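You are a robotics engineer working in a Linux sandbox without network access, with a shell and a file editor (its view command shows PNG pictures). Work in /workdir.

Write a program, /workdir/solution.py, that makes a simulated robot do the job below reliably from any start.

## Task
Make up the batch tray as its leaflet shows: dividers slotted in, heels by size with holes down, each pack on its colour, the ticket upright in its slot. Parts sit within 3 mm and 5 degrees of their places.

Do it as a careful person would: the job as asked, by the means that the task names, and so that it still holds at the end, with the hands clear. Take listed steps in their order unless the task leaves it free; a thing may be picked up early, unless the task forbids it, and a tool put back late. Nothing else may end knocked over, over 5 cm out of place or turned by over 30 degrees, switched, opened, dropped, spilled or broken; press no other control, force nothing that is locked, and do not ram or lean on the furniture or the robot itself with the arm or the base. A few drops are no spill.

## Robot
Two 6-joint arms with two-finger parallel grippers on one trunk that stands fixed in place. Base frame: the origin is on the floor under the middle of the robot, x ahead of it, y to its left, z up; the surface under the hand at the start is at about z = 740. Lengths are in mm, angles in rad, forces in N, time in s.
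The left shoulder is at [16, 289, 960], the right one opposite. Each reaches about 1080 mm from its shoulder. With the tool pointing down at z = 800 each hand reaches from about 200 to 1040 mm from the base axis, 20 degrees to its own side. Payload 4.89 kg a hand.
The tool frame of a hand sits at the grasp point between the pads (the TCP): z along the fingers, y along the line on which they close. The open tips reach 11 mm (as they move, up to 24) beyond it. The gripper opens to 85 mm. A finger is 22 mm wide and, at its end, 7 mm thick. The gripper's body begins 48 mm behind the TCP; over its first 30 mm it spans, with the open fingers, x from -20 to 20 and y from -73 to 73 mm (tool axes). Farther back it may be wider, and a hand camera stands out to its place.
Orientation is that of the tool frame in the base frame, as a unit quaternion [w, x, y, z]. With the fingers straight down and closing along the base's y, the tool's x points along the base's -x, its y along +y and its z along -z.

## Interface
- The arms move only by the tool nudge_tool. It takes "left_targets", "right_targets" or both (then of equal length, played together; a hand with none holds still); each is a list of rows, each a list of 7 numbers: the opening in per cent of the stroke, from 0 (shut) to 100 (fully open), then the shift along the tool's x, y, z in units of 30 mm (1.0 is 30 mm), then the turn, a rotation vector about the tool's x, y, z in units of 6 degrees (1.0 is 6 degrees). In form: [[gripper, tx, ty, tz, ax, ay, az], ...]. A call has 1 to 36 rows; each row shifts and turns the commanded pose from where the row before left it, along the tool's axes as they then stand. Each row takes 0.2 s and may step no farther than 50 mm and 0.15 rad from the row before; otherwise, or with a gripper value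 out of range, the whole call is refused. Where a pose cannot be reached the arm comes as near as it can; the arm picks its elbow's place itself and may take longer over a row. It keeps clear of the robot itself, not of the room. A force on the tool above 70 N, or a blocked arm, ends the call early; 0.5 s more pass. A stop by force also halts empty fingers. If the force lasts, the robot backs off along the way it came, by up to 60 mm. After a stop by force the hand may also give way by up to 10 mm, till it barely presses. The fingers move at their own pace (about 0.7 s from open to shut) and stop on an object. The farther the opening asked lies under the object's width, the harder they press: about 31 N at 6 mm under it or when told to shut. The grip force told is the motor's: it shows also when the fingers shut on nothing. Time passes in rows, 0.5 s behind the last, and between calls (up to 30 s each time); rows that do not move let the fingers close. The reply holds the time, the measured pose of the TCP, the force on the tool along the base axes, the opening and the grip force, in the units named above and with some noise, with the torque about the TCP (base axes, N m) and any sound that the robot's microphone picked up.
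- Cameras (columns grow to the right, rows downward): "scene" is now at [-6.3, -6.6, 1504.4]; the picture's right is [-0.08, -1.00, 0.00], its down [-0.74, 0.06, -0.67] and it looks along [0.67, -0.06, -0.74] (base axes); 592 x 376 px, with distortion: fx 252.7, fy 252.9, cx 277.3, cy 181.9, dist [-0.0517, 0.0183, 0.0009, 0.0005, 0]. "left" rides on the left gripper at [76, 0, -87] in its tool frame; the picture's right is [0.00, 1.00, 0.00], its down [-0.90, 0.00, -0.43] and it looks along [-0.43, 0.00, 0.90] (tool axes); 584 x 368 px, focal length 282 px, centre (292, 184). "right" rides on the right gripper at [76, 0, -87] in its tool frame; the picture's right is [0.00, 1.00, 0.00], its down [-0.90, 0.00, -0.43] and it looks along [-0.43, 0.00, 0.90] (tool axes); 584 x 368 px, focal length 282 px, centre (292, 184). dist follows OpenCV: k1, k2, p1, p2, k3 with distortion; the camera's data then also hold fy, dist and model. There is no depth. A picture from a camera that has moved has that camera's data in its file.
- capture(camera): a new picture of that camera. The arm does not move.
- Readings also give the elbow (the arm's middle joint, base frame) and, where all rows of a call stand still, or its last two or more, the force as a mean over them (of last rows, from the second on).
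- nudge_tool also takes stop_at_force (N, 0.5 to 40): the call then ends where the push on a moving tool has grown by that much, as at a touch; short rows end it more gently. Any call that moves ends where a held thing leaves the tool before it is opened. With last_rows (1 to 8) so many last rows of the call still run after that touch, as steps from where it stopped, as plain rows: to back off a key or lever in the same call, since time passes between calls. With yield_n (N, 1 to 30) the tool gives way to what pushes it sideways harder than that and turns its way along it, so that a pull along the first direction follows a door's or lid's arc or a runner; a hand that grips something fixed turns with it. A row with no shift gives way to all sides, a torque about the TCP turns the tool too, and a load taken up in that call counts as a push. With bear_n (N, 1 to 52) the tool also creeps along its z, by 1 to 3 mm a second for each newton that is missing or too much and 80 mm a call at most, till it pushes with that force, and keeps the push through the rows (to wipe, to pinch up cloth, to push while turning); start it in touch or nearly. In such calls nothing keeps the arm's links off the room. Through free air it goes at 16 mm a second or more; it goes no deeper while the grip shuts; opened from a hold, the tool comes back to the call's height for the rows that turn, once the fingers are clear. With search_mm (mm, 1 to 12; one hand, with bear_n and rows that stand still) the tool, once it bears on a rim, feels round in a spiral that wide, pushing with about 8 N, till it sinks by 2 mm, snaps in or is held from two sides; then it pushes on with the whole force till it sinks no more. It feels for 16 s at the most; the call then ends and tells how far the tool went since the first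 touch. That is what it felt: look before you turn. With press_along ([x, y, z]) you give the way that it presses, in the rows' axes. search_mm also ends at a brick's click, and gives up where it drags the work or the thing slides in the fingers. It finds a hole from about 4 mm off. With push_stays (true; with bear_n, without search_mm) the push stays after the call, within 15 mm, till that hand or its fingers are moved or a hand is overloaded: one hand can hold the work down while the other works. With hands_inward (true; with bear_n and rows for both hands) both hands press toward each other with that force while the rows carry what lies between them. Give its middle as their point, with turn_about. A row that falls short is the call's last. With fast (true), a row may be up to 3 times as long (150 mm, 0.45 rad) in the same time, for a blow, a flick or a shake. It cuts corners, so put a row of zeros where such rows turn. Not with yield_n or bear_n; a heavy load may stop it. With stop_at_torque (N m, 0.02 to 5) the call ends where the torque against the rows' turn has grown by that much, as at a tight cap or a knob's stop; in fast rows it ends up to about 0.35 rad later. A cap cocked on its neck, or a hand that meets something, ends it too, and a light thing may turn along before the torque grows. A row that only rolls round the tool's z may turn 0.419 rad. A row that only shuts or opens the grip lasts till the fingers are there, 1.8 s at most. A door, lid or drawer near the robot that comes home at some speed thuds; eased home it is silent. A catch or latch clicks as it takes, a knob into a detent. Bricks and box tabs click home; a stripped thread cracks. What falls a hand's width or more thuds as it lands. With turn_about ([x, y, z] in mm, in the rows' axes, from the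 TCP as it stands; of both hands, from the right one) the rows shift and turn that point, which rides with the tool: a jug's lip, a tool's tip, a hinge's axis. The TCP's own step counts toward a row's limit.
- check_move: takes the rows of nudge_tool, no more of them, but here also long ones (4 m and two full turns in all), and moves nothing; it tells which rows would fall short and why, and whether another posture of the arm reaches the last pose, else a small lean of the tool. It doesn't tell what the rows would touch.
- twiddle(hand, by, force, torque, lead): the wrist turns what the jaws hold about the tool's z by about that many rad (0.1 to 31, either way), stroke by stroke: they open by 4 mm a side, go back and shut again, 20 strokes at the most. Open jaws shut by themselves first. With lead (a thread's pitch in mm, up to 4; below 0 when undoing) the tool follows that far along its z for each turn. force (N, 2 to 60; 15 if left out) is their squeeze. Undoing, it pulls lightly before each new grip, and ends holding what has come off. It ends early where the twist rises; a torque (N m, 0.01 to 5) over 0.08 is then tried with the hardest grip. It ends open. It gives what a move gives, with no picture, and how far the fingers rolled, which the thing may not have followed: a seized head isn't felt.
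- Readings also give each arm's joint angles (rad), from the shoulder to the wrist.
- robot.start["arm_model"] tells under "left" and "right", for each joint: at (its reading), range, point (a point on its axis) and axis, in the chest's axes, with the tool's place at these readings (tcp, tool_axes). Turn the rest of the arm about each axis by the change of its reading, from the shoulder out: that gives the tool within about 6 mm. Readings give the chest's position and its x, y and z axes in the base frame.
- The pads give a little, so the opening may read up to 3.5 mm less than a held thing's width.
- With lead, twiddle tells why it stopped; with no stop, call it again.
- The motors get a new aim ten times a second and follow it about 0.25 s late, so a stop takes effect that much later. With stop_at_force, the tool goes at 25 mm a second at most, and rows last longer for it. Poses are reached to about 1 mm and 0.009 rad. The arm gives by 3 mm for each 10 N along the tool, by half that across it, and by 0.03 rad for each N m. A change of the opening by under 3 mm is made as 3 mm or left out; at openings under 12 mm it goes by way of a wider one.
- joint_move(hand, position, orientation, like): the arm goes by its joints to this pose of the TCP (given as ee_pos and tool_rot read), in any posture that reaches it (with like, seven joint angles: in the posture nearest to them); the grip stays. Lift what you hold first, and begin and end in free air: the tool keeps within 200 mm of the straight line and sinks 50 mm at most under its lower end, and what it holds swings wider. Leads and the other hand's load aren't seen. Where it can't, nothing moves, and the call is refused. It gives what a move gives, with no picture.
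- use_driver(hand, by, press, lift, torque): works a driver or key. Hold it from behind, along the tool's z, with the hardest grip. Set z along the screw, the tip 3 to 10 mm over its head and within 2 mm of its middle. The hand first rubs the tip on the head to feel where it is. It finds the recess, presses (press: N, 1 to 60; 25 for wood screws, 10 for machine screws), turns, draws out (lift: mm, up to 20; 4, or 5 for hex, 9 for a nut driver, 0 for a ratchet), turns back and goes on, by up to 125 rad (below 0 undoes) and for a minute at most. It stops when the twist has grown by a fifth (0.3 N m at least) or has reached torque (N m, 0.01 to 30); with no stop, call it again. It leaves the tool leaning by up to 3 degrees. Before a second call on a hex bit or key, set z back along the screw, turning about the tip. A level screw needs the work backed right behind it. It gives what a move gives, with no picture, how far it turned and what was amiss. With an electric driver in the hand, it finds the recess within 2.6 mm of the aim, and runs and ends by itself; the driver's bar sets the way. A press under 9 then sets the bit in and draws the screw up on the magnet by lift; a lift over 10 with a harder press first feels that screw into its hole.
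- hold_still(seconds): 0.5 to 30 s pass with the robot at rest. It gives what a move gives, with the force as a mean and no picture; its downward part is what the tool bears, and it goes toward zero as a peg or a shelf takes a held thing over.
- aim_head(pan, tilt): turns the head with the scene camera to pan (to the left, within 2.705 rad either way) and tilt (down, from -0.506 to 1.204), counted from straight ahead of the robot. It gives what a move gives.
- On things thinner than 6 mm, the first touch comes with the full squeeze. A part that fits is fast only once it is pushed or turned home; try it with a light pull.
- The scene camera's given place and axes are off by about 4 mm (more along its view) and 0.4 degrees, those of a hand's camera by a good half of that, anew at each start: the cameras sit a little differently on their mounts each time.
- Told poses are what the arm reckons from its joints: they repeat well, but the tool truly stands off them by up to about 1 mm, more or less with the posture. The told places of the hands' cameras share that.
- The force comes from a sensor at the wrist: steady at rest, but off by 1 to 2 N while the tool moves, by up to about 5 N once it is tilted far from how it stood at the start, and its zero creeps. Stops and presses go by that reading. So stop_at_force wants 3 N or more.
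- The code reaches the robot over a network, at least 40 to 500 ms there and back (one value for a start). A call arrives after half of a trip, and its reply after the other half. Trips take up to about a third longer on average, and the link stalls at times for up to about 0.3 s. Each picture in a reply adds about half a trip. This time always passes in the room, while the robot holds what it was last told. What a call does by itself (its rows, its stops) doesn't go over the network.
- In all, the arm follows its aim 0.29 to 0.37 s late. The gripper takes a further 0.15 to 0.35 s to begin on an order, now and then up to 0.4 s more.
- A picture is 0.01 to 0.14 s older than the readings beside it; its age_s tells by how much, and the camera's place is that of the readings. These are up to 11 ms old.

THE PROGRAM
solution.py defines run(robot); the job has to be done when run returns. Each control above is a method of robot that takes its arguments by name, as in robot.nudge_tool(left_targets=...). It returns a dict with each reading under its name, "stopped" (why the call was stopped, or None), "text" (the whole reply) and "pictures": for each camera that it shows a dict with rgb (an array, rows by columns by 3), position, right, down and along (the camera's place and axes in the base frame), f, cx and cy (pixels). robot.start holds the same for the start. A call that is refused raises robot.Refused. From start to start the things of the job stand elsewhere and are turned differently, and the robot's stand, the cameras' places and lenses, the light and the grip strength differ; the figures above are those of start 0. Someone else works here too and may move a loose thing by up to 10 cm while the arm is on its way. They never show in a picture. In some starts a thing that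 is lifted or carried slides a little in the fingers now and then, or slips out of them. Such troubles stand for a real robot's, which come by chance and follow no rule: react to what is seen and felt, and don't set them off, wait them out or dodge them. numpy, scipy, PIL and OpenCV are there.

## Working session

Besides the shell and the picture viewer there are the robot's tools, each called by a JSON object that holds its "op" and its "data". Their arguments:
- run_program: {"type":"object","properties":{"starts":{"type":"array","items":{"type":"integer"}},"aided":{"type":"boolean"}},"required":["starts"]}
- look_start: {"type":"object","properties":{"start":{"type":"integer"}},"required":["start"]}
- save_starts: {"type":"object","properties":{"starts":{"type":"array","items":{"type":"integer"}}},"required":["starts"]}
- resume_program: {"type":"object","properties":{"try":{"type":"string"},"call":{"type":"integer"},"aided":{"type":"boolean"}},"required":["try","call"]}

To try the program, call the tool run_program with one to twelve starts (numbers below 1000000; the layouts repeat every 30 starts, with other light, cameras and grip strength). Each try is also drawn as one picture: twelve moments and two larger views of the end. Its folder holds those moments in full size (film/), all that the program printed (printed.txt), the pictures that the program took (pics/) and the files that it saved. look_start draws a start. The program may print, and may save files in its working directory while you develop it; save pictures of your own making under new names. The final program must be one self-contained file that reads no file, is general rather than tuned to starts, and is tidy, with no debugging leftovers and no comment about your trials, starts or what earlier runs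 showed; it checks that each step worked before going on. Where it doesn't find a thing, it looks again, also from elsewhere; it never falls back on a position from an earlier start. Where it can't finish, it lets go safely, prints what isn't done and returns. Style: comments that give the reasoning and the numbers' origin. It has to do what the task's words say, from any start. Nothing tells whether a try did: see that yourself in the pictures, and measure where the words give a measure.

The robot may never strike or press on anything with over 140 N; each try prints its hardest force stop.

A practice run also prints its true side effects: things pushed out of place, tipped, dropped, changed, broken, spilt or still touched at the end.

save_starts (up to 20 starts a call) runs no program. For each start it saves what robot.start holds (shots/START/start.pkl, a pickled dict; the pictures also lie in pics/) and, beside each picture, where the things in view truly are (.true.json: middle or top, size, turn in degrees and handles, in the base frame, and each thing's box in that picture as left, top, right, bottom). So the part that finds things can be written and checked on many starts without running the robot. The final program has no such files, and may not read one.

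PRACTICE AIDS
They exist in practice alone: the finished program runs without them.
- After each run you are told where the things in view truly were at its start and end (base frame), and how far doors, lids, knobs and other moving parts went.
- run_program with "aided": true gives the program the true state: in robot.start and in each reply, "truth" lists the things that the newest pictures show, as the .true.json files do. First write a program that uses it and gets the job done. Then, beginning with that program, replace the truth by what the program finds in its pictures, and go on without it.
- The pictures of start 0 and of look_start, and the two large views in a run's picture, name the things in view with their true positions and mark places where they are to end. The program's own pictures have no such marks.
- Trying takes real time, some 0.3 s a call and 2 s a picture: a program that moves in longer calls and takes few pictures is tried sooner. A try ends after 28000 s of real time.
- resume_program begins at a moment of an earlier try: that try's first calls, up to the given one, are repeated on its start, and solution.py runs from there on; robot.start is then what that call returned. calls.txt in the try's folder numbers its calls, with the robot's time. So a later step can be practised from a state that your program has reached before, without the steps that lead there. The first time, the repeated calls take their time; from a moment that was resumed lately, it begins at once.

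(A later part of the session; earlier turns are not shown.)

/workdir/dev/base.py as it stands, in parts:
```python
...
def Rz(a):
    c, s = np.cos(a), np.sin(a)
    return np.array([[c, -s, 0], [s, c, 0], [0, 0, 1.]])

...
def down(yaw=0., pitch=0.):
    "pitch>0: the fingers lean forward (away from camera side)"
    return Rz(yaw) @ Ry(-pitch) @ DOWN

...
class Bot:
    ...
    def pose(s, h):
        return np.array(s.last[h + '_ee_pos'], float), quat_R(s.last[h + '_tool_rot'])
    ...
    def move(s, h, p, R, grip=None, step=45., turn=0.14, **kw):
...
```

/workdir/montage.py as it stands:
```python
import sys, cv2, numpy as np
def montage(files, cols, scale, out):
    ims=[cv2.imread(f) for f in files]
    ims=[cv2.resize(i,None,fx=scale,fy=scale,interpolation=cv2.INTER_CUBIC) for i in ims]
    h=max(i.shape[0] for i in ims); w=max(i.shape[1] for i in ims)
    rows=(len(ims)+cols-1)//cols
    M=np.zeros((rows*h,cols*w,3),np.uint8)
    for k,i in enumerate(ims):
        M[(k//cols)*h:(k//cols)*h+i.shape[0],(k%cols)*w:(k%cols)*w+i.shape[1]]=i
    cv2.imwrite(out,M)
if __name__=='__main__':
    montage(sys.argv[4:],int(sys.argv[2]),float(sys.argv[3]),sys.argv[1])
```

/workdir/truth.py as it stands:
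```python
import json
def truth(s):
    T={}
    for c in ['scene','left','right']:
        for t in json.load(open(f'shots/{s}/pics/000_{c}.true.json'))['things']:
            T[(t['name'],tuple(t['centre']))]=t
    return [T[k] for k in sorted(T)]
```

View /workdir/v/a.png

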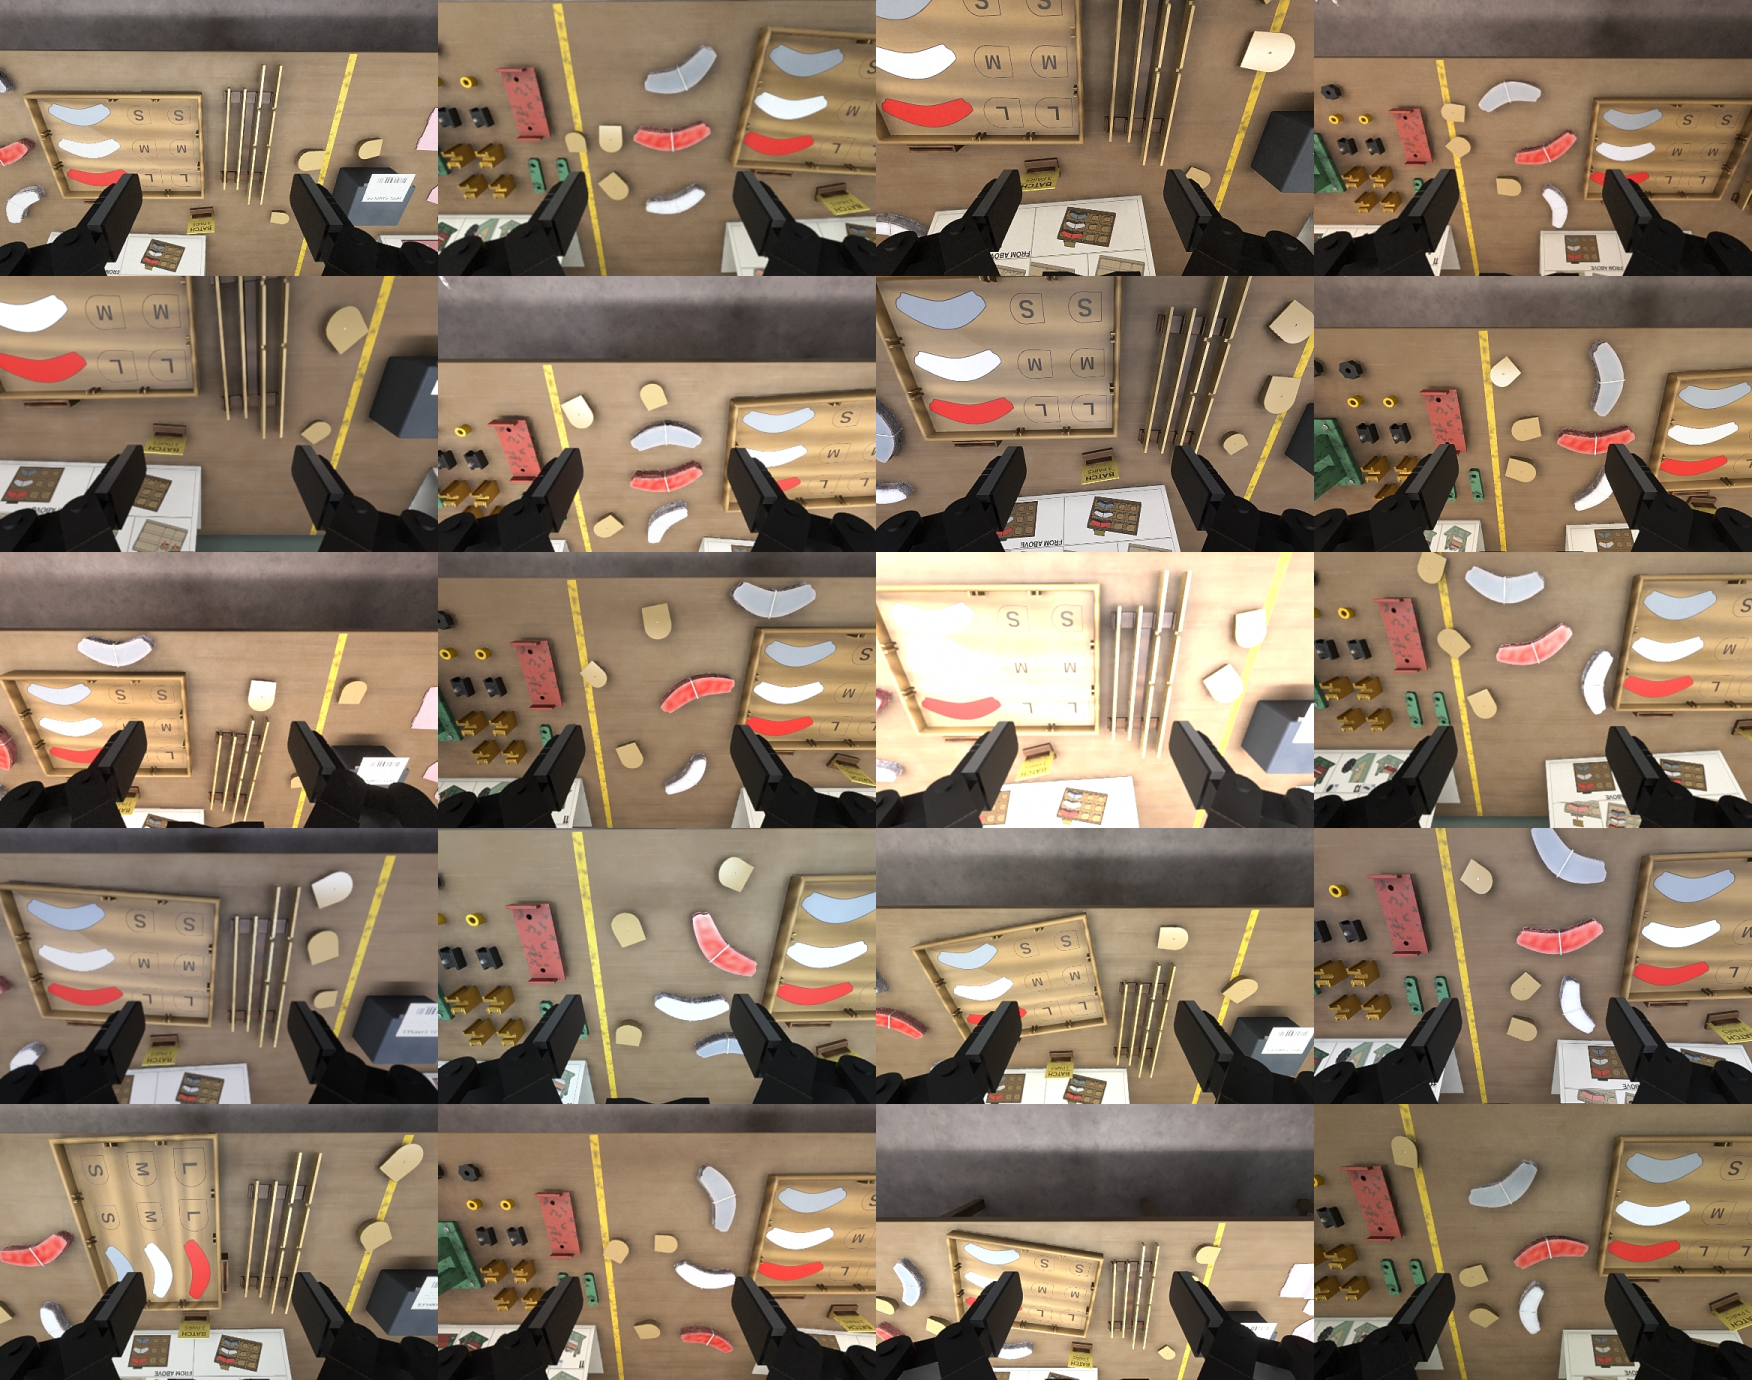

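```bash
cd /workdir; python3 - <<'EOF'
import sys; sys.path.insert(0,'dev')
from base import *
from truth import truth
B={'L':np.array([60,420.]),'R':np.array([60,-420.])}
def dd(p): return {k:int(np.linalg.norm(np.array(p[:2])-b)) for k,b in B.items()}
for s in range(30):
    T=truth(s); g=lambda n:[t for t in T if n in t['name']]
    tr=g('tray')[0]; c=np.array(tr['centre'][:2]); R=Rz(np.radians(tr['yaw']))[:2,:2]
    W=lambda x,y:c+R@np.array([x,y-4.])
    out=[]
    rows={'large':80,'medium':0,'small':-80}
    for k,y in rows.items():
        for t in g(k):
            a=dd(t['centre']); h=min(a,key=a.get)
            tg=[dd(W(x,y))[h] for x in(-124,-45)]
            if a[h]>900 or min(tg)>900: out.append(f'{k[0]}{h} {a[h]}->{tg}')
    for k,y in {'red':80,'white':0,'grey':-80}.items():
        t=g(k)[0]; a=dd(t['centre']); h=min(a,key=a.get); tg=dd(W(80,y))
        if a[h]>900 or tg[h]>900: out.append(f'{k}{h} {a[h]}->{tg}')
    t=g('ticket')[0]; out.append(f"tk {dd(t['centre'])}->{dd(W(80,132))}")
    out.append(f"div {dd(g('long')[0]['centre'])['L']}->{dd(W(0,40))['L']},{dd(W(0,-40))['L']}")
    print(s,*out,sep=' | ')
EOF
```

```text
0 | tk {'L': 862, 'R': 883}->{'L': 904, 'R': 773} | div 652->783,720
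1 | tk {'L': 912, 'R': 956}->{'L': 986, 'R': 808} | div 669->864,802
2 | tk {'L': 792, 'R': 854}->{'L': 820, 'R': 721} | div 576->699,634
3 | whiteR 924->{'L': 723, 'R': 690} | tk {'L': 802, 'R': 938}->{'L': 831, 'R': 802} | div 577->710,643
4 | tk {'L': 915, 'R': 866}->{'L': 916, 'R': 777} | div 644->794,732
5 | tk {'L': 826, 'R': 978}->{'L': 844, 'R': 818} | div 621->724,657
6 | lR 911->[960, 922] | whiteR 905->{'L': 880, 'R': 798} | tk {'L': 986, 'R': 1029}->{'L': 987, 'R': 923} | div 781->866,800
7 | tk {'L': 769, 'R': 887}->{'L': 840, 'R': 732} | div 583->718,658
8 | lR 763->[964, 920] | sL 957->[641, 678] | tk {'L': 949, 'R': 980}->{'L': 924, 'R': 909} | div 695->804,736
9 | lR 727->[968, 923] | whiteR 937->{'L': 831, 'R': 790} | tk {'L': 972, 'R': 1004}->{'L': 944, 'R': 908} | div 822->825,755
10 | tk {'L': 905, 'R': 939}->{'L': 956, 'R': 824} | div 712->834,770
11 | tk {'L': 825, 'R': 932}->{'L': 834, 'R': 819} | div 603->714,646
12 | tk {'L': 843, 'R': 994}->{'L': 903, 'R': 839} | div 645->782,716
13 | tk {'L': 866, 'R': 877}->{'L': 887, 'R': 752} | div 627->766,701
14 | tk {'L': 875, 'R': 925}->{'L': 841, 'R': 806} | div 666->720,654
15 | whiteR 949->{'L': 874, 'R': 721} | tk {'L': 963, 'R': 967}->{'L': 964, 'R': 850} | div 783->842,787
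16 | tk {'L': 902, 'R': 951}->{'L': 920, 'R': 838} | div 699->798,734
17 | tk {'L': 866, 'R': 992}->{'L': 722, 'R': 933} | div 636->684,725
18 | redR 924->{'L': 874, 'R': 786} | tk {'L': 895, 'R': 961}->{'L': 917, 'R': 834} | div 659->797,730
19 | lR 863->[996, 942] | sL 945->[698, 716] | redR 902->{'L': 907, 'R': 864} | whiteR 1006->{'L': 833, 'R': 800} | tk {'L': 963, 'R': 1105}->{'L': 956, 'R': 906} | div 751->843,767
20 | tk {'L': 782, 'R': 929}->{'L': 815, 'R': 741} | div 532->693,630
21 | lR 934->[1031, 982] | mR 756->[970, 919] | redR 794->{'L': 881, 'R': 914} | whiteR 925->{'L': 810, 'R': 845} | tk {'L': 929, 'R': 1060}->{'L': 928, 'R': 959} | div 746->812,738
22 | lR 925->[999, 956] | sL 1007->[691, 726] | whiteR 923->{'L': 859, 'R': 826} | tk {'L': 999, 'R': 1054}->{'L': 972, 'R': 947} | div 746->853,783
23 | tk {'L': 832, 'R': 907}->{'L': 818, 'R': 769} | div 589->698,631
24 | greyR 641->{'L': 817, 'R': 951} | tk {'L': 954, 'R': 1118}->{'L': 642, 'R': 767} | div 751->764,827
25 | sL 942->[705, 757] | tk {'L': 997, 'R': 924}->{'L': 998, 'R': 851} | div 756->877,817
26 | greyR 549->{'L': 748, 'R': 935} | tk {'L': 858, 'R': 1050}->{'L': 552, 'R': 783} | div 720->671,742
27 | tk {'L': 911, 'R': 896}->{'L': 886, 'R': 789} | div 609->765,699
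28 | sL 921->[707, 752] | whiteR 957->{'L': 893, 'R': 700} | tk {'L': 941, 'R': 973}->{'L': 997, 'R': 824} | div 770->876,811
29 | tk {'L': 865, 'R': 948}->{'L': 852, 'R': 819} | div 586->732,663
```

```bash
cd /workdir; cat > dev/e2.py <<'EOF'
def run(robot):
    b = Bot(robot)
    d = np.radians
    np.set_printoptions(suppress=True, precision=2, linewidth=200)
    b.move('right', [500, -450, 1100], down())
    b.move('left', [650, 0, 900], down(d(20)))
    def rep(tag):
        p,R=b.pose('left'); print(tag, p, np.degrees(Rot.from_matrix(R@down(d(20)).T).as_rotvec()), b.last['left_joint angles'], b.last['left_ft_force'], b.last['clock'])
    rep('arr')
    for i in range(2):
        b.last=robot.hold_still(seconds=0.5); rep('hold')
    for i in range(3):
        b.last=robot.nudge_tool(left_targets=[[100,0,0,0,0,0,0]]); rep('zero')
    for i in range(6):
        b.last=robot.nudge_tool(left_targets=[[100,0.01,0,0,0,0,0]]); rep('x+.3')
    for i in range(6):
        b.last=robot.nudge_tool(left_targets=[[100,-0.01,0,0,0,0,0]]); rep('x-.3')
    for i in range(5):
        b.last=robot.nudge_tool(left_targets=[[100,0,0,0,0,0,0.1/6]]); rep('rz+.1')
    for i in range(5):
        b.last=robot.nudge_tool(left_targets=[[100,0,0,0,0,0,-0.1/6]]); rep('rz-.1')
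    for i in range(3):
        b.last=robot.nudge_tool(left_targets=[[100,0,1,0,0,0,0]]*3); rep('y+90')
        b.last=robot.nudge_tool(left_targets=[[100,0,-1,0,0,0,0]]*3); rep('y-90')
    for i in range(3):
        b.last=robot.nudge_tool(left_targets=[[100,0,0,-1,0,0,0]]*2); rep('z-')
        b.last=robot.nudge_tool(left_targets=[[100,0,0,1,0,0,0]]*2+[[100,0,0,0,0,0,0]]*2); rep('z+')
    print(robot.check_move(left_targets=[[100,-10,0,0,0,0,0],[100,-3,0,0,0,0,0]]))
    print(robot.check_move(left_targets=[[100,-3,0,0,0,0,0]]))
    for g in [80,60,40,20,10,5,0,5,15,100]:
        b.last=robot.nudge_tool(left_targets=[[g,0,0,0,0,0,0]]); print(g,b.last['left_gripper_width'],b.last['left_finger_force'],b.last['clock'])
        pickle.dump((b.last,robot.capture(camera='left')),open(f'grip{g}.pkl','wb'))
EOF
cat dev/base.py dev/e2.py > solution.py
```

```text
(no output)
```

{"op": "run_program", "data": {"starts": [11]}}

```text
start 11: the program ran to its end; ended at 66 s after 63 calls; force stops 0; side effects: none; picture: runs/005_start11/film.png
truly, at the start (base frame, mm): wooden batch tray middle [644.0, 65.0, 754.0], turned -90.0 degrees; small bare heel middle [518.0, -321.0, 748.0], turned -115.0 degrees; small bare heel middle [807.0, 414.0, 748.0], turned 22.0 degrees; banded pack of grey covers middle [553.0, -193.0, 751.0], turned 38.0 degrees; medium bare heel middle [573.0, 463.0, 749.0], turned 12.0 degrees; medium bare heel middle [524.0, -418.0, 749.0], turned -53.0 degrees; banded pack of white covers middle [870.0, -255.0, 751.0], turned 103.0 degrees; large bare heel middle [807.0, -398.0, 751.0], turned 40.0 degrees; large bare heel middle [666.0, 448.0, 751.0], turned 40.0 degrees; banded pack of red covers middle [713.0, -210.0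, 751.0], turned -77.0 degrees; long divider middle [655.0, 350.0, 757.0], turned 0.0 degrees; short divider middle [655.0, 290.0, 757.0], turned 0.0 degrees; long divider middle [655.0, 320.0, 757.0], turned 0.0 degrees; short divider middle [655.0, 260.0, 757.0], turned 0.0 degrees; yellow batch ticket middle [826.0, 112.0, 775.0], turned -74.0 degrees; divider rack middle [655.0, 305.0, 747.0], turned -90.0 degrees
truly, at the end (base frame, mm): wooden batch tray middle [644.0, 65.0, 754.0], turned -90.0 degrees; small bare heel middle [518.0, -321.0, 748.0], turned -115.0 degrees; banded pack of grey covers middle [553.0, -193.0, 751.0], turned 38.0 degrees; medium bare heel middle [524.0, -418.0, 749.0], turned -53.0 degrees; banded pack of white covers middle [870.0, -255.0, 751.0], turned 103.0 degrees; large bare heel middle [807.0, -398.0, 751.0], turned 40.0 degrees; banded pack of red covers middle [713.0, -210.0, 751.0], turned -77.0 degrees; long divider middle [655.0, 350.0, 757.0], turned 0.0 degrees; short divider middle [655.0, 290.0, 757.0], turned 0.0 degrees; long divider middle [655.0, 320.0, 757.0], turned 0.0 degrees; short divider middle [655.0, 260.0, 757.0], turned 0.0 degrees; yellow batch ticket middle [826.0, 112.0, 775.0], turned -74.0 degrees; ticket stand middle [825.0, 112.0, 751.0], turned -74.0 degrees; divider rack middle [655.0, 305.0, 747.0], turned -90.0 degrees; feed plate middle [610.0, -510.0, 761.0], turned 0.0 degrees; batch leaflet middle [1004.0, 105.0, 873.0], turned -85.0 degrees
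9, 0.777] [0.0, 0.1, 0.2] 27.0
rz-.1 [649.8   0.2 899.4] [-0.23 -0.04 -0.3 ] [0.431, 0.639, 0.0, 1.353, 1.993, 1.569, 0.777] [-0.3, 0.3, 0.0] 28.0
rz-.1 [649.8   0.2 899.4] [-0.23 -0.04 -0.3 ] [0.431, 0.639, 0.0, 1.353, 1.993, 1.569, 0.777] [0.3, 0.5, 0.2] 29.0
rz-.1 [649.8   0.2 899.4] [-0.23 -0.04 -0.3 ] [0.431, 0.639, 0.0, 1.353, 1.993, 1.569, 0.777] [0.0, 0.3, 0.2] 30.0
rz-.1 [649.8   0.2 899.4] [-0.23 -0.04  0.15] [0.431, 0.639, 0.0, 1.353, 1.993, 1.569, 0.785] [0.5, 0.5, 0.4] 31.0
y+90 [619.6  85.1 899.7] [-0.34 -0.06  0.15] [0.33, 0.482, 0.0, 1.609, 2.096, 1.566, 0.684] [-0.1, -0.2, 0.0] 32.4
y-90 [650.6   0.1 900.4] [0.   0.   0.15] [0.431, 0.639, 0.0, 1.349, 1.988, 1.571, 0.785] [0.0, 0.6, 0.0] 33.8
y+90 [619.5  85.  900.4] [-0.32 -0.17  0.17] [0.332, 0.482, 0.0, 1.609, 2.096, 1.566, 0.684] [0.5, -0.2, 0.2] 35.1
y-90 [650.3  -0.  900.1] [0.   0.   0.17] [0.433, 0.639, 0.0, 1.349, 1.988, 1.571, 0.785] [0.2, 0.0, 0.4] 36.5
y+90 [619.2  85.1 900.1] [-0.32 -0.17  0.15] [0.332, 0.482, 0.0, 1.611, 2.096, 1.566, 0.684] [0.4, -0.1, -0.2] 37.9
y-90 [650.2  -0.2 900. ] [0.   0.   0.17] [0.433, 0.641, 0.0, 1.349, 1.988, 1.571, 0.785] [0.3, 0.3, 0.4] 39.3
z- [650.2   0.2 959.8] [-0.23 -0.04  0.17] [0.431, 0.588, 0.0, 1.274, 1.864, 1.569, 0.785] [-0.3, -0.4, -0.6] 40.5
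z+ [650.3   0.  899.8] [-0.23 -0.04  0.17] [0.431, 0.639, 0.0, 1.351, 1.993, 1.569, 0.784] [-0.1, 0.3, 0.5] 42.1
z- [650.2   0.2 959.7] [-0.23 -0.04  0.17] [0.431, 0.588, 0.0, 1.274, 1.864, 1.569, 0.785] [-0.1, -0.2, -0.7] 43.3
z+ [650.6  -0.1 900.1] [-0.23 -0.04  0.17] [0.431, 0.639, 0.0, 1.351, 1.991, 1.569, 0.785] [0.3, 0.5, 0.1] 44.9
z- [650.2   0.  960.8] [-0.23 -0.04  0.17] [0.431, 0.586, 0.0, 1.272, 1.862, 1.569, 0.785] [0.2, -0.1, -0.6] 46.1
z+ [650.5  -0.3 899.8] [-0.23 -0.04  0.17] [0.431, 0.639, 0.0, 1.351, 1.993, 1.569, 0.785] [0.0, 0.5, -0.2] 47.7
{'stopped': None, 'text': 'left hand would fall short: row 1, 2 (row 1: joint 3 at its end (1 is at the shoulder); short by 26.0 mm and 0.0 rad; no clear posture reaches the last pose from here)', 'left hand would fall short': 'row 1, 2 (row 1: joint 3 at its end (1 is at the shoulder); short by 26.0 mm and 0.0 rad; no clear posture reaches the last pose from here)', 'pictures': {}}
{'stopped': None, 'text': 'every row is in reach', 'every row is in reach': '', 'pictures': {}}
80 68.4 0.1 49.4
60 51.3 0.1 51.1
40 34.5 0.0 52.8
20 17.1 0.2 54.4
10 8.4 0.1 56.1
5 4.9 0.0 58.1
0 0.0 19.1 59.8
5 4.1 0.0 61.5
15 12.8 0.0 63.1
100 85.3 0.1 65.7
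```

```bash
cd /workdir/runs/005_start11; head -32 printed.txt; cd pics; ls *left.png; python3 /workdir/montage.py /workdir/v/a.png 3 1 000_left.png $(ls *_left.png | sed -n '2p;4p;5p;6p;8p')
```

```text
right to [ 500 -450 1100] err [-0.4  0.1  0.2] [ 0.23 -0.23  0.  ] t 1.6 pics []
left to [650   0 900] err [ 0.2  0.1 -0.5] [-0.11 -0.02  0.15] t 3.8 pics []
arr [650.2   0.1 899.5] [-0.11 -0.02  0.15] [0.431, 0.639, 0.0, 1.353, 1.993, 1.569, 0.785] [0.5, 0.3, 0.2] 3.8
hold [650.1   0.  899.5] [-0.23 -0.04  0.15] [0.431, 0.639, 0.0, 1.353, 1.993, 1.569, 0.785] [0.0, 0.4, 0.3] 5.0
hold [650.1  -0.1 899.5] [-0.23 -0.04  0.15] [0.431, 0.639, 0.0, 1.353, 1.993, 1.569, 0.785] [0.3, 0.5, 0.0] 6.1
zero [650.1  -0.1 899.5] [-0.23 -0.04  0.15] [0.431, 0.639, 0.0, 1.353, 1.993, 1.569, 0.785] [0.1, 0.2, -0.1] 7.1
zero [650.1  -0.1 899.5] [-0.23 -0.04  0.15] [0.431, 0.639, 0.0, 1.353, 1.993, 1.569, 0.785] [0.3, 0.3, -0.2] 8.1
zero [650.1  -0.1 899.5] [-0.23 -0.04  0.15] [0.431, 0.639, 0.0, 1.353, 1.993, 1.569, 0.785] [0.4, 0.2, 0.2] 9.1
x+.3 [650.1  -0.1 899.5] [-0.23 -0.04  0.15] [0.431, 0.639, 0.0, 1.353, 1.993, 1.569, 0.785] [0.2, 0.0, 0.0] 10.1
x+.3 [650.1  -0.1 899.5] [-0.23 -0.04  0.15] [0.431, 0.639, 0.0, 1.353, 1.993, 1.569, 0.785] [0.3, 0.1, 0.2] 11.1
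x+.3 [650.1  -0.1 899.5] [-0.23 -0.04  0.15] [0.431, 0.639, 0.0, 1.353, 1.993, 1.569, 0.785] [0.1, 0.0, -0.2] 12.1
x+.3 [649.    0.  899.6] [-0.23 -0.04  0.15] [0.433, 0.637, 0.0, 1.356, 1.995, 1.569, 0.785] [0.2, 0.4, 0.6] 13.1
x+.3 [649.    0.  899.6] [-0.23 -0.04  0.15] [0.433, 0.637, 0.0, 1.356, 1.995, 1.569, 0.785] [0.5, 0.2, 0.3] 14.1
x+.3 [649.    0.  899.6] [-0.23 -0.04  0.15] [0.433, 0.637, 0.0, 1.356, 1.995, 1.569, 0.785] [0.5, 0.5, 0.4] 15.1
x-.3 [649.    0.  899.6] [-0.23 -0.04  0.15] [0.433, 0.637, 0.0, 1.356, 1.995, 1.569, 0.785] [0.5, 0.2, 0.1] 16.1
x-.3 [649.    0.  899.6] [-0.23 -0.04  0.15] [0.433, 0.637, 0.0, 1.356, 1.995, 1.569, 0.785] [0.5, 0.2, 0.6] 17.1
x-.3 [649.    0.  899.6] [-0.23 -0.04  0.15] [0.433, 0.637, 0.0, 1.356, 1.995, 1.569, 0.785] [0.2, 0.2, 0.3] 18.1
x-.3 [649.8   0.2 899.4] [-0.23 -0.04  0.15] [0.431, 0.639, 0.0, 1.353, 1.993, 1.569, 0.785] [-0.1, -0.1, 0.1] 19.1
x-.3 [649.8   0.1 899.4] [-0.23 -0.04  0.15] [0.431, 0.639, 0.0, 1.353, 1.993, 1.569, 0.785] [-0.3, 0.0, 0.0] 20.0
x-.3 [649.8   0.2 899.4] [-0.23 -0.04  0.15] [0.431, 0.639, 0.0, 1.353, 1.993, 1.569, 0.785] [0.2, 0.2, 0.0] 21.0
rz+.1 [649.8   0.2 899.4] [-0.23 -0.04  0.15] [0.431, 0.639, 0.0, 1.353, 1.993, 1.569, 0.785] [-0.2, -0.2, 0.0] 22.0
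rz+.1 [649.8   0.2 899.4] [-0.23 -0.04 -0.3 ] [0.431, 0.639, 0.0, 1.353, 1.993, 1.569, 0.775] [0.0, 0.4, 0.4] 23.0
rz+.1 [649.8   0.2 899.4] [-0.23 -0.04 -0.3 ] [0.431, 0.639, 0.0, 1.353, 1.993, 1.569, 0.777] [0.2, 0.2, 0.3] 24.0
rz+.1 [649.8   0.2 899.4] [-0.23 -0.04 -0.3 ] [0.431, 0.639, 0.0, 1.353, 1.993, 1.569, 0.777] [-0.3, 0.3, 0.2] 25.0
rz+.1 [649.8   0.2 899.4] [-0.23 -0.04 -0.3 ] [0.431, 0.639, 0.0, 1.353, 1.993, 1.569, 0.777] [-0.1, 0.7, 0.2] 26.0
rz-.1 [649.8   0.1 899.4] [-0.23 -0.04 -0.3 ] [0.431, 0.639, 0.0, 1.353, 1.993, 1.569, 0.777] [0.0, 0.1, 0.2] 27.0
rz-.1 [649.8   0.2 899.4] [-0.23 -0.04 -0.3 ] [0.431, 0.639, 0.0, 1.353, 1.993, 1.569, 0.777] [-0.3, 0.3, 0.0] 28.0
rz-.1 [649.8   0.2 899.4] [-0.23 -0.04 -0.3 ] [0.431, 0.639, 0.0, 1.353, 1.993, 1.569, 0.777] [0.3, 0.5, 0.2] 29.0
rz-.1 [649.8   0.2 899.4] [-0.23 -0.04 -0.3 ] [0.431, 0.639, 0.0, 1.353, 1.993, 1.569, 0.777] [0.0, 0.3, 0.2] 30.0
rz-.1 [649.8   0.2 899.4] [-0.23 -0.04  0.15] [0.431, 0.639, 0.0, 1.353, 1.993, 1.569, 0.785] [0.5, 0.5, 0.4] 31.0
y+90 [619.6  85.1 899.7] [-0.34 -0.06  0.15] [0.33, 0.482, 0.0, 1.609, 2.096, 1.566, 0.684] [-0.1, -0.2, 0.0] 32.4
y-90 [650.6   0.1 900.4] [0.   0.   0.15] [0.431, 0.639, 0.0, 1.349, 1.988, 1.571, 0.785] [0.0, 0.6, 0.0] 33.8
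000_left.png
053_left.png
056_left.png
058_left.png
060_left.png
062_left.png
065_left.png
067_left.png
070_left.png
072_left.png
074_left.png
```

View /workdir/v/a.png

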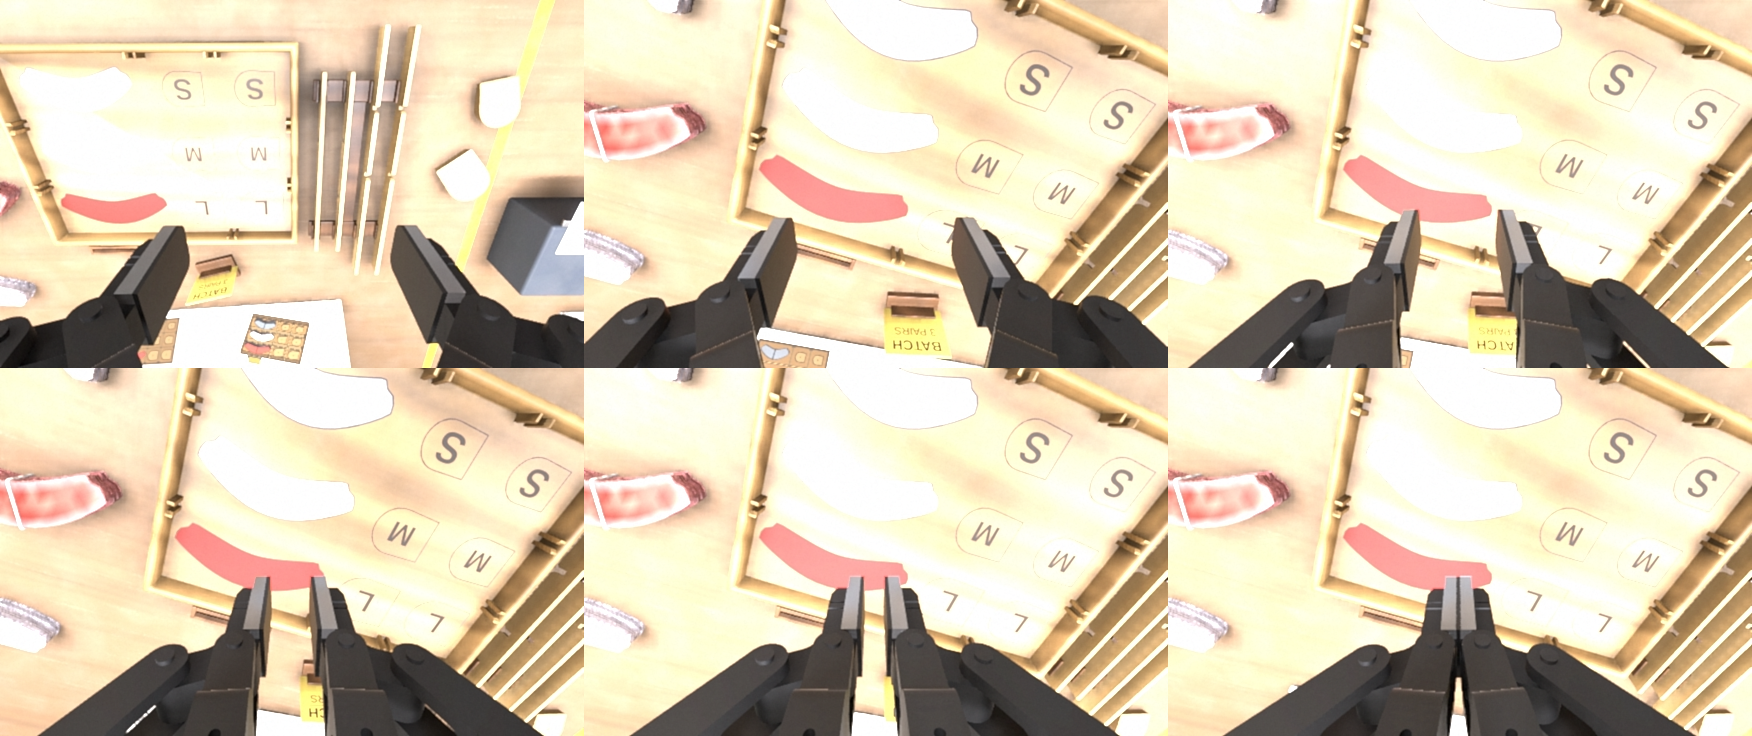

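```bash
cd /workdir; cat > dev/base.py <<'EOF'
import numpy as np, cv2, pickle, time
from scipy.spatial.transform import Rotation as Rot
np.set_printoptions(suppress=True, precision=2, linewidth=200)
def quat_R(q):
    return Rot.from_quat([q[1], q[2], q[3], q[0]]).as_matrix()
def rv(v): return Rot.from_rotvec(v).as_matrix()
def Rz(a):
    c, s = np.cos(a), np.sin(a)
    return np.array([[c, -s, 0], [s, c, 0], [0, 0, 1.]])
def Ry(a):
    c, s = np.cos(a), np.sin(a)
    return np.array([[c, 0, s], [0, 1, 0], [-s, 0, c]])
def wrap(a): return (a + np.pi) % (2 * np.pi) - np.pi
DOWN = np.diag([-1., 1, -1])
def down(yaw=0., pitch=0.):
    return Rz(yaw) @ Ry(-pitch) @ DOWN
CAM_P = np.array([76., 0, -87.9])
CAM_TILT = np.arctan2(0.43, 0.903)
def posture(h, p, R):
    side = 1 if h == 'left' else -1
    z = R[:, 2]; W = p - 242 * z; d = W - [60, 420 * side, 960]
    rho = np.hypot(d[0], d[1]); phi = np.arctan2(d[1], d[0]) + side * np.arcsin(134 / rho)
    e = np.array([np.cos(phi), np.sin(phi), 0]); n = np.array([-e[1], e[0], 0])
    u = np.cross(z, n); u /= np.linalg.norm(u)
    w1 = d - 100 * u
    reach = np.hypot(w1 @ e, w1[2])
    roll = np.arctan2(np.cross(u, -R[:, 0]) @ -z, -u @ R[:, 0])
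    return reach, roll, phi
def split(R):
    z = R[:, 2]; ax = np.cross([0, 0, -1.], z); s = np.linalg.norm(ax)
    t = ax / s * np.arctan2(s, -z[2]) if s > 1e-9 else np.zeros(3)
    Q = rv(-t) @ R @ DOWN
    return t, np.arctan2(Q[1, 0], Q[0, 0])
class Bot:
    def __init__(s, robot):
        s.r = robot; s.last = robot.start
        s.grip = {'left': 100., 'right': 100.}
        s.cmd = {h: s.pose(h) for h in s.grip}
    def pose(s, h):
        return np.array(s.last[h + '_ee_pos'], float), quat_R(s.last[h + '_tool_rot'])
    def rows(s, h, way, grip=None, step=45., turn=0.14):
        p, R = s.cmd[h]; g = s.grip[h] if grip is None else grip
        rows = []
        for p1, R1 in way:
            p1 = np.array(p1, float); p0 = p
            (t0, y0), (t1, y1) = split(R), split(R1)
            _, r0, f0 = posture(h, p, R); _, r1, f1 = posture(h, p1, R1)
            want = r1 - r0 + f1 - f0; dy = want + wrap(y1 - y0 - want)
            n = max(1, int(np.ceil(max(np.linalg.norm(p1 - p) / step, (abs(dy) + np.linalg.norm(t1 - t0)) / turn))))
            for i in range(1, n + 1):
                q = p0 + (p1 - p0) * i / n; Q = rv(t0 + (t1 - t0) * i / n) @ Rz(y0 + dy * i / n) @ DOWN
                rows.append([float(g)] + list(R.T @ (q - p) / 30) + list(np.degrees(Rot.from_matrix(R.T @ Q).as_rotvec()) / 6))
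                p, R = q, Q
        s.grip[h] = g; s.cmd[h] = (p, R)
        return [[float(v) for v in r] for r in rows]
    def move(s, h, p, R, grip=None, step=45., turn=0.14, **kw):
        rows = s.rows(h, [(p, R)], grip, step, turn)
        for i in range(0, len(rows), 36):
            s.last = s.r.nudge_tool(**{h + '_targets': rows[i:i + 36]}, **kw)
            if s.last['stopped']:
                print('STOPPED', s.last['stopped']); s.cmd[h] = s.pose(h); break
        q, Q = s.pose(h)
        print(h, 'to', np.round(p, 1), 'err', np.round(q - p, 2), np.round(np.degrees(Rot.from_matrix(Q @ R.T).as_rotvec()), 2), 't', s.last['clock'], 'post', np.array(posture(h, q, Q)), s.last[h + '_joint angles'], s.last[h + '_ft_force'])
        if np.linalg.norm(q - p) > 3: s.cmd[h] = s.pose(h)
        return s.last
    def look(s, h, target, dist, yaw, pitch, name=None, up=8):
        "camera at dist from target, the target a little above the picture's middle"
        R = down(np.radians(yaw), np.radians(pitch) - CAM_TILT)
        a = np.radians(pitch - up); v = Rz(np.radians(yaw)) @ np.array([np.sin(a), 0, -np.cos(a)])
        s.move(h, np.array(target, float) - dist * v - R @ CAM_P, R)
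        if name: return s.shot(h, name)
    def shot(s, h, name):
        r = s.r.capture(camera=h)
        pickle.dump(dict(pic=r['pictures'][h], hand=h, read={k: v for k, v in s.last.items() if k not in ('pictures',)}), open(name + '.pkl', 'wb'))
        return r
EOF
cat > dev/e3.py <<'EOF'
def run(robot):
    b = Bot(robot)
    T = robot.start['truth']; g = lambda n: [t for t in T if n in t['name']]
    c = np.array(g('tray')[0]['centre']); c[2] = 744; ty = np.radians(g('tray')[0]['yaw'])
    W = lambda x, y, z=0: c + Rz(ty) @ np.array([x, y - 4., z])
    k = 0
    for h, o, sg in (('left', 'right', -1), ('right', 'left', 1)):
        b.move(o, [450, 520 * sg, 1100], down())
        b.move(h, b.pose(h)[0] * [1, 1, 0] + [0, 0, 1050], down())
        for yaw, pitch, dist, x, y in [(0,8,270,0,0),(0,25,260,0,0),(0,40,260,0,0),(60,25,260,0,0),(120,8,270,0,0),(120,25,260,0,0),(-60,25,260,0,0),(-120,8,270,0,0),(-120,25,260,0,0),(0,25,380,0,0),(0,15,200,-80,0),(0,15,200,80,0),(90,15,200,0,0),(-90,15,200,0,0)]:
            b.look(h, W(x, y), dist, yaw, pitch, f'tray_{h}_{k:02d}'); k += 1
        if h == 'left':
            for n,(x, y, yaw, pitch) in enumerate([(-158, 40, 90, 8), (-158, 40, 90, 45), (-6, -120, 0, 8), (-6, 120, 0, 45), (-84, 120, 0, 8), (-158, -40, 90, 30)]):
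                b.look(h, W(x, y, 24), 160, yaw, pitch, f'slot_{n}')
            r = np.array(g('rack')[0]['centre']); ry = g('rack')[0]['yaw'] + 90
            b.move(h, r + [0, 0, 200], down())
            for n,(yaw, pitch, dist) in enumerate([(90,8,230),(90,50,240),(-90,50,240),(0,8,330),(0,25,250),(45,30,260),(-90,8,230)]):
                b.look(h, r, dist, ry + yaw, pitch, f'rack_{n}')
            for t in g('heel'):
                if t['centre'][1] > 200:
                    for n,(yaw, pitch, dist) in enumerate([(0,8,170),(0,45,170),(-90,45,170),(90,30,170)]):
                        b.look(h, t['centre'], dist, yaw, pitch, f"heel_{t['name'][0]}_{n}")
            t = np.array(g('ticket')[0]['centre']); b.move(h, t + [-50, 0, 200], down())
            for n,(yaw, pitch, dist) in enumerate([(0,8,190),(0,50,190),(-90,10,190),(-90,45,190),(-45,30,190),(-120,30,190)]):
                b.look(h, t, dist, g('ticket')[0]['yaw'] + 90 + yaw, pitch, f'ticket_{n}')
        else:
            for n,(yaw, pitch, dist) in enumerate([(0,8,160),(0,40,170),(90,8,160),(90,45,170),(120,35,170)]):
                b.look(h, W(80, 132, 20), dist, np.degrees(ty) + 90 + yaw, pitch, f'holder_{n}')
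            for t in g('pack'):
                for n,(yaw, pitch, dist) in enumerate([(0,8,190),(0,40,190),(-90,8,190),(90,30,190)]):
                    b.look(h, t['centre'], dist, yaw, pitch, f"pack_{t['name'].split()[3]}_{n}")
        b.move(h, b.pose(h)[0] * [1, 1, 0] + [0, 0, 1000], down())
EOF
cat dev/base.py dev/e3.py > solution.py
```

```text
(no output)
```

{"op": "run_program", "data": {"starts": [0], "aided": true}}

```text
start 0: the program ran to its end; ended at 293 s after 160 calls; force stops 0; side effects: none; picture: runs/006_start0/film.png
truly, at the start (base frame, mm): wooden batch tray middle [651.0, -49.0, 754.0], turned -91.0 degrees; small bare heel middle [510.0, -474.0, 748.0], turned -98.0 degrees; small bare heel middle [734.0, 363.0, 748.0], turned 123.0 degrees; banded pack of grey covers middle [558.0, -315.0, 751.0], turned -101.0 degrees; medium bare heel middle [517.0, 378.0, 749.0], turned 51.0 degrees; medium bare heel middle [597.0, -457.0, 749.0], turned 116.0 degrees; banded pack of white covers middle [850.0, -297.0, 751.0], turned -16.0 degrees; large bare heel middle [702.0, -458.0, 751.0], turned 8.0 degrees; large bare heel middle [601.0, 346.0, 751.0], turned 88.0 degrees; banded pack of red covers middle [707.0, -313.0, 751.0], turned -106.0 degrees; long divider middle [690.0, 260.0, 757.0], turned -12.0 degrees; short divider middle [678.0, 201.0, 757.0], turned -12.0 degrees; long divider middle [684.0, 230.0, 757.0], turned -12.0 degrees; short divider middle [671.0, 172.0, 757.0], turned -12.0 degrees; yellow batch ticket middle [825.0, 22.0, 775.0], turned -95.0 degrees; divider rack middle [681.0, 216.0, 747.0], turned -102.0 degrees
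truly, at the end (base frame, mm): wooden batch tray middle [651.0, -49.0, 754.0], turned -91.0 degrees; small bare heel middle [510.0, -474.0, 748.0], turned -98.0 degrees; small bare heel middle [734.0, 363.0, 748.0], turned 123.0 degrees; banded pack of grey covers middle [558.0, -315.0, 751.0], turned -101.0 degrees; medium bare heel middle [517.0, 378.0, 749.0], turned 51.0 degrees; medium bare heel middle [597.0, -457.0, 749.0], turned 116.0 degrees; banded pack of white covers middle [850.0, -297.0, 751.0], turned -16.0 degrees; large bare heel middle [702.0, -458.0, 751.0], turned 8.0 degrees; large bare heel middle [601.0, 346.0, 751.0], turned 88.0 degrees; banded pack of red covers middle [707.0, -313.0, 751.0], turned -106.0 degrees; long divider middle [690.0, 260.0, 757.0], turned -12.0 degrees; short divider middle [678.0, 201.0, 757.0], turned -12.0 degrees; long divider middle [684.0, 230.0, 757.0], turned -12.0 degrees; short divider middle [671.0, 172.0, 757.0], turned -12.0 degrees; yellow batch ticket middle [825.0, 22.0, 775.0], turned -95.0 degrees; bridge bar middle [770.0, -575.0, 745.0], turned -88.0 degrees
.5, -0.4]
right to [ 771.6 -120.4  841.4] err [-0.5   0.23  0.92] [-0.2   0.18 -0.14] t 239.4 post [678.39   1.9    0.18] [0.175, 0.819, 0.0, 1.183, 1.944, 1.415, -1.904] [0.5, 0.3, -0.3]
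right to [ 604.1 -315.   834.3] err [-0.42  0.9   1.36] [ 0.11  0.03 -0.02] t 244.0 post [533.26   0.04  -0.05] [-0.045, 0.499, 0.0, 1.721, 1.915, 1.583, -0.045] [0.5, 0.5, -0.4]
right to [ 552.9 -315.   846.1] err [-0.45  0.1   1.28] [-0.01  0.06  0.11] t 246.0 post [341.09   0.07  -0.07] [-0.068, 0.229, 0.0, 2.285, 2.766, 1.553, -0.066] [0.5, 0.8, -0.2]
right to [ 558.  -361.1  834.3] err [-0.3   0.42  1.36] [ 0.28 -0.15 -0.1 ] t 250.1 post [396.36  -1.26  -0.3 ] [-0.302, 0.281, 0.0, 2.133, 2.325, 1.276, 1.257] [0.1, 0.9, -0.4]
right to [ 558.  -303.5  845.6] err [0.   0.36 1.55] [0.16 0.16 0.09] t 256.4 post [410.91   1.65  -0.07] [-0.075, 0.276, 0.0, 2.091, 2.358, 1.489, -1.648] [0.2, 0.2, -0.1]
right to [ 896.1 -297.   834.3] err [-4.52 -0.2   1.36] [ 0.24 -0.44  0.78] t 260.3 post [816.7    0.03  -0.01] [-0.012, 1.375, 0.0, 0.058, 1.136, 1.574, -0.024] [-1.3, 0.3, -0.1]
right to [ 844.9 -297.   846.1] err [-0.25 -0.2  -0.02] [ 0.   -0.05  0.  ] t 262.6 post [632.17   0.01  -0.02] [-0.016, 0.766, 0.0, 1.374, 2.395, 1.566, -0.016] [0.4, 0.9, 0.1]
right to [ 850.  -343.1  834.3] err [-0.8  -0.48 -0.44] [ 0.12  0.2  -0.22] t 266.8 post [687.29  -1.4   -0.17] [-0.166, 0.864, 0.0, 1.143, 1.953, 1.271, 1.401] [-0.1, 0.8, -0.3]
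right to [ 850.  -285.5  845.6] err [-0.2   0.16 -0.35] [-0.08  0.09 -0.24] t 272.9 post [698.83   1.59  -0.02] [-0.023, 0.867, 0.0, 1.091, 1.955, 1.492, -1.588] [-0.2, -0.3, 0.5]
right to [ 753.1 -313.   834.3] err [-0.82  0.1   0.56] [-0.03  0.03 -0.23] t 277.0 post [679.09   0.03  -0.04] [-0.035, 0.806, 0.0, 1.18, 1.682, 1.581, -0.028] [0.0, -0.1, -0.3]
right to [ 701.9 -313.   846.1] err [-0.55  0.5   0.88] [ 0.26  0.06 -0.2 ] t 278.9 post [487.98   0.04  -0.05] [-0.047, 0.496, 0.0, 1.864, 2.613, 1.557, -0.042] [0.5, 1.2, -0.5]
right to [ 707.  -359.1  834.3] err [-0.2   0.52  0.06] [ 0.18 -0.01 -0.49] t 283.1 post [544.08  -1.34  -0.23] [-0.227, 0.565, 0.0, 1.686, 2.183, 1.271, 1.342] [0.5, 0.5, -0.5]
right to [ 707.  -301.5  845.6] err [-0.7   0.66  0.15] [-0.16  0.34 -0.39] t 289.3 post [556.45   1.62  -0.05] [-0.051, 0.56, 0.0, 1.644, 2.196, 1.494, -1.616] [0.1, 0.2, 0.2]
right to [ 706.3 -300.8 1000. ] err [0.3 0.5 0.8] [ 0.23  0.34 -0.11] t 292.9 post [614.34   0.02  -0.02] [-0.023, 0.407, 0.0, 1.442, 1.843, 1.567, -0.021] [0.5, 0.2, -0.2]
```

```bash
cd /workdir; cat > show.py <<'EOF'
import sys,pickle,cv2,numpy as np,os
def tile(ims,cols,out):
    h=max(i.shape[0] for i in ims); w=max(i.shape[1] for i in ims); rows=(len(ims)+cols-1)//cols
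    M=np.zeros((rows*h,cols*w,3),np.uint8)
    for k,i in enumerate(ims): M[(k//cols)*h:(k//cols)*h+i.shape[0],(k%cols)*w:(k%cols)*w+i.shape[1]]=i
    cv2.imwrite(out,M)
if __name__=='__main__':
    out,cols,sc,crop=sys.argv[1],int(sys.argv[2]),float(sys.argv[3]),sys.argv[4]
    ims=[]
    for f in sys.argv[5:]:
        im=pickle.load(open(f,'rb'))['pic']['rgb'][...,::-1] if f.endswith('pkl') else cv2.imread(f)
        if crop!='-':
            x0,y0,x1,y1=map(int,crop.split(',')); im=im[y0:y1,x0:x1]
        im=cv2.resize(im,None,fx=sc,fy=sc,interpolation=cv2.INTER_CUBIC if sc>=1 else cv2.INTER_AREA)
        cv2.putText(im,os.path.basename(f)[:-4],(3,12),0,0.45,(0,255,0),1)
        ims.append(im)
    tile(ims,cols,out)
EOF
R=runs/006_start0; python3 show.py v/a.png 4 3 220,85,364,205 $R/slot_*.pkl $R/heel_l_1.pkl $R/heel_l_2.pkl; python3 show.py v/b.png 4 2 182,55,402,245 $R/holder_*.pkl $R/ticket_*.pkl $R/pack_red_1.pkl
```

```text
(no output)
```

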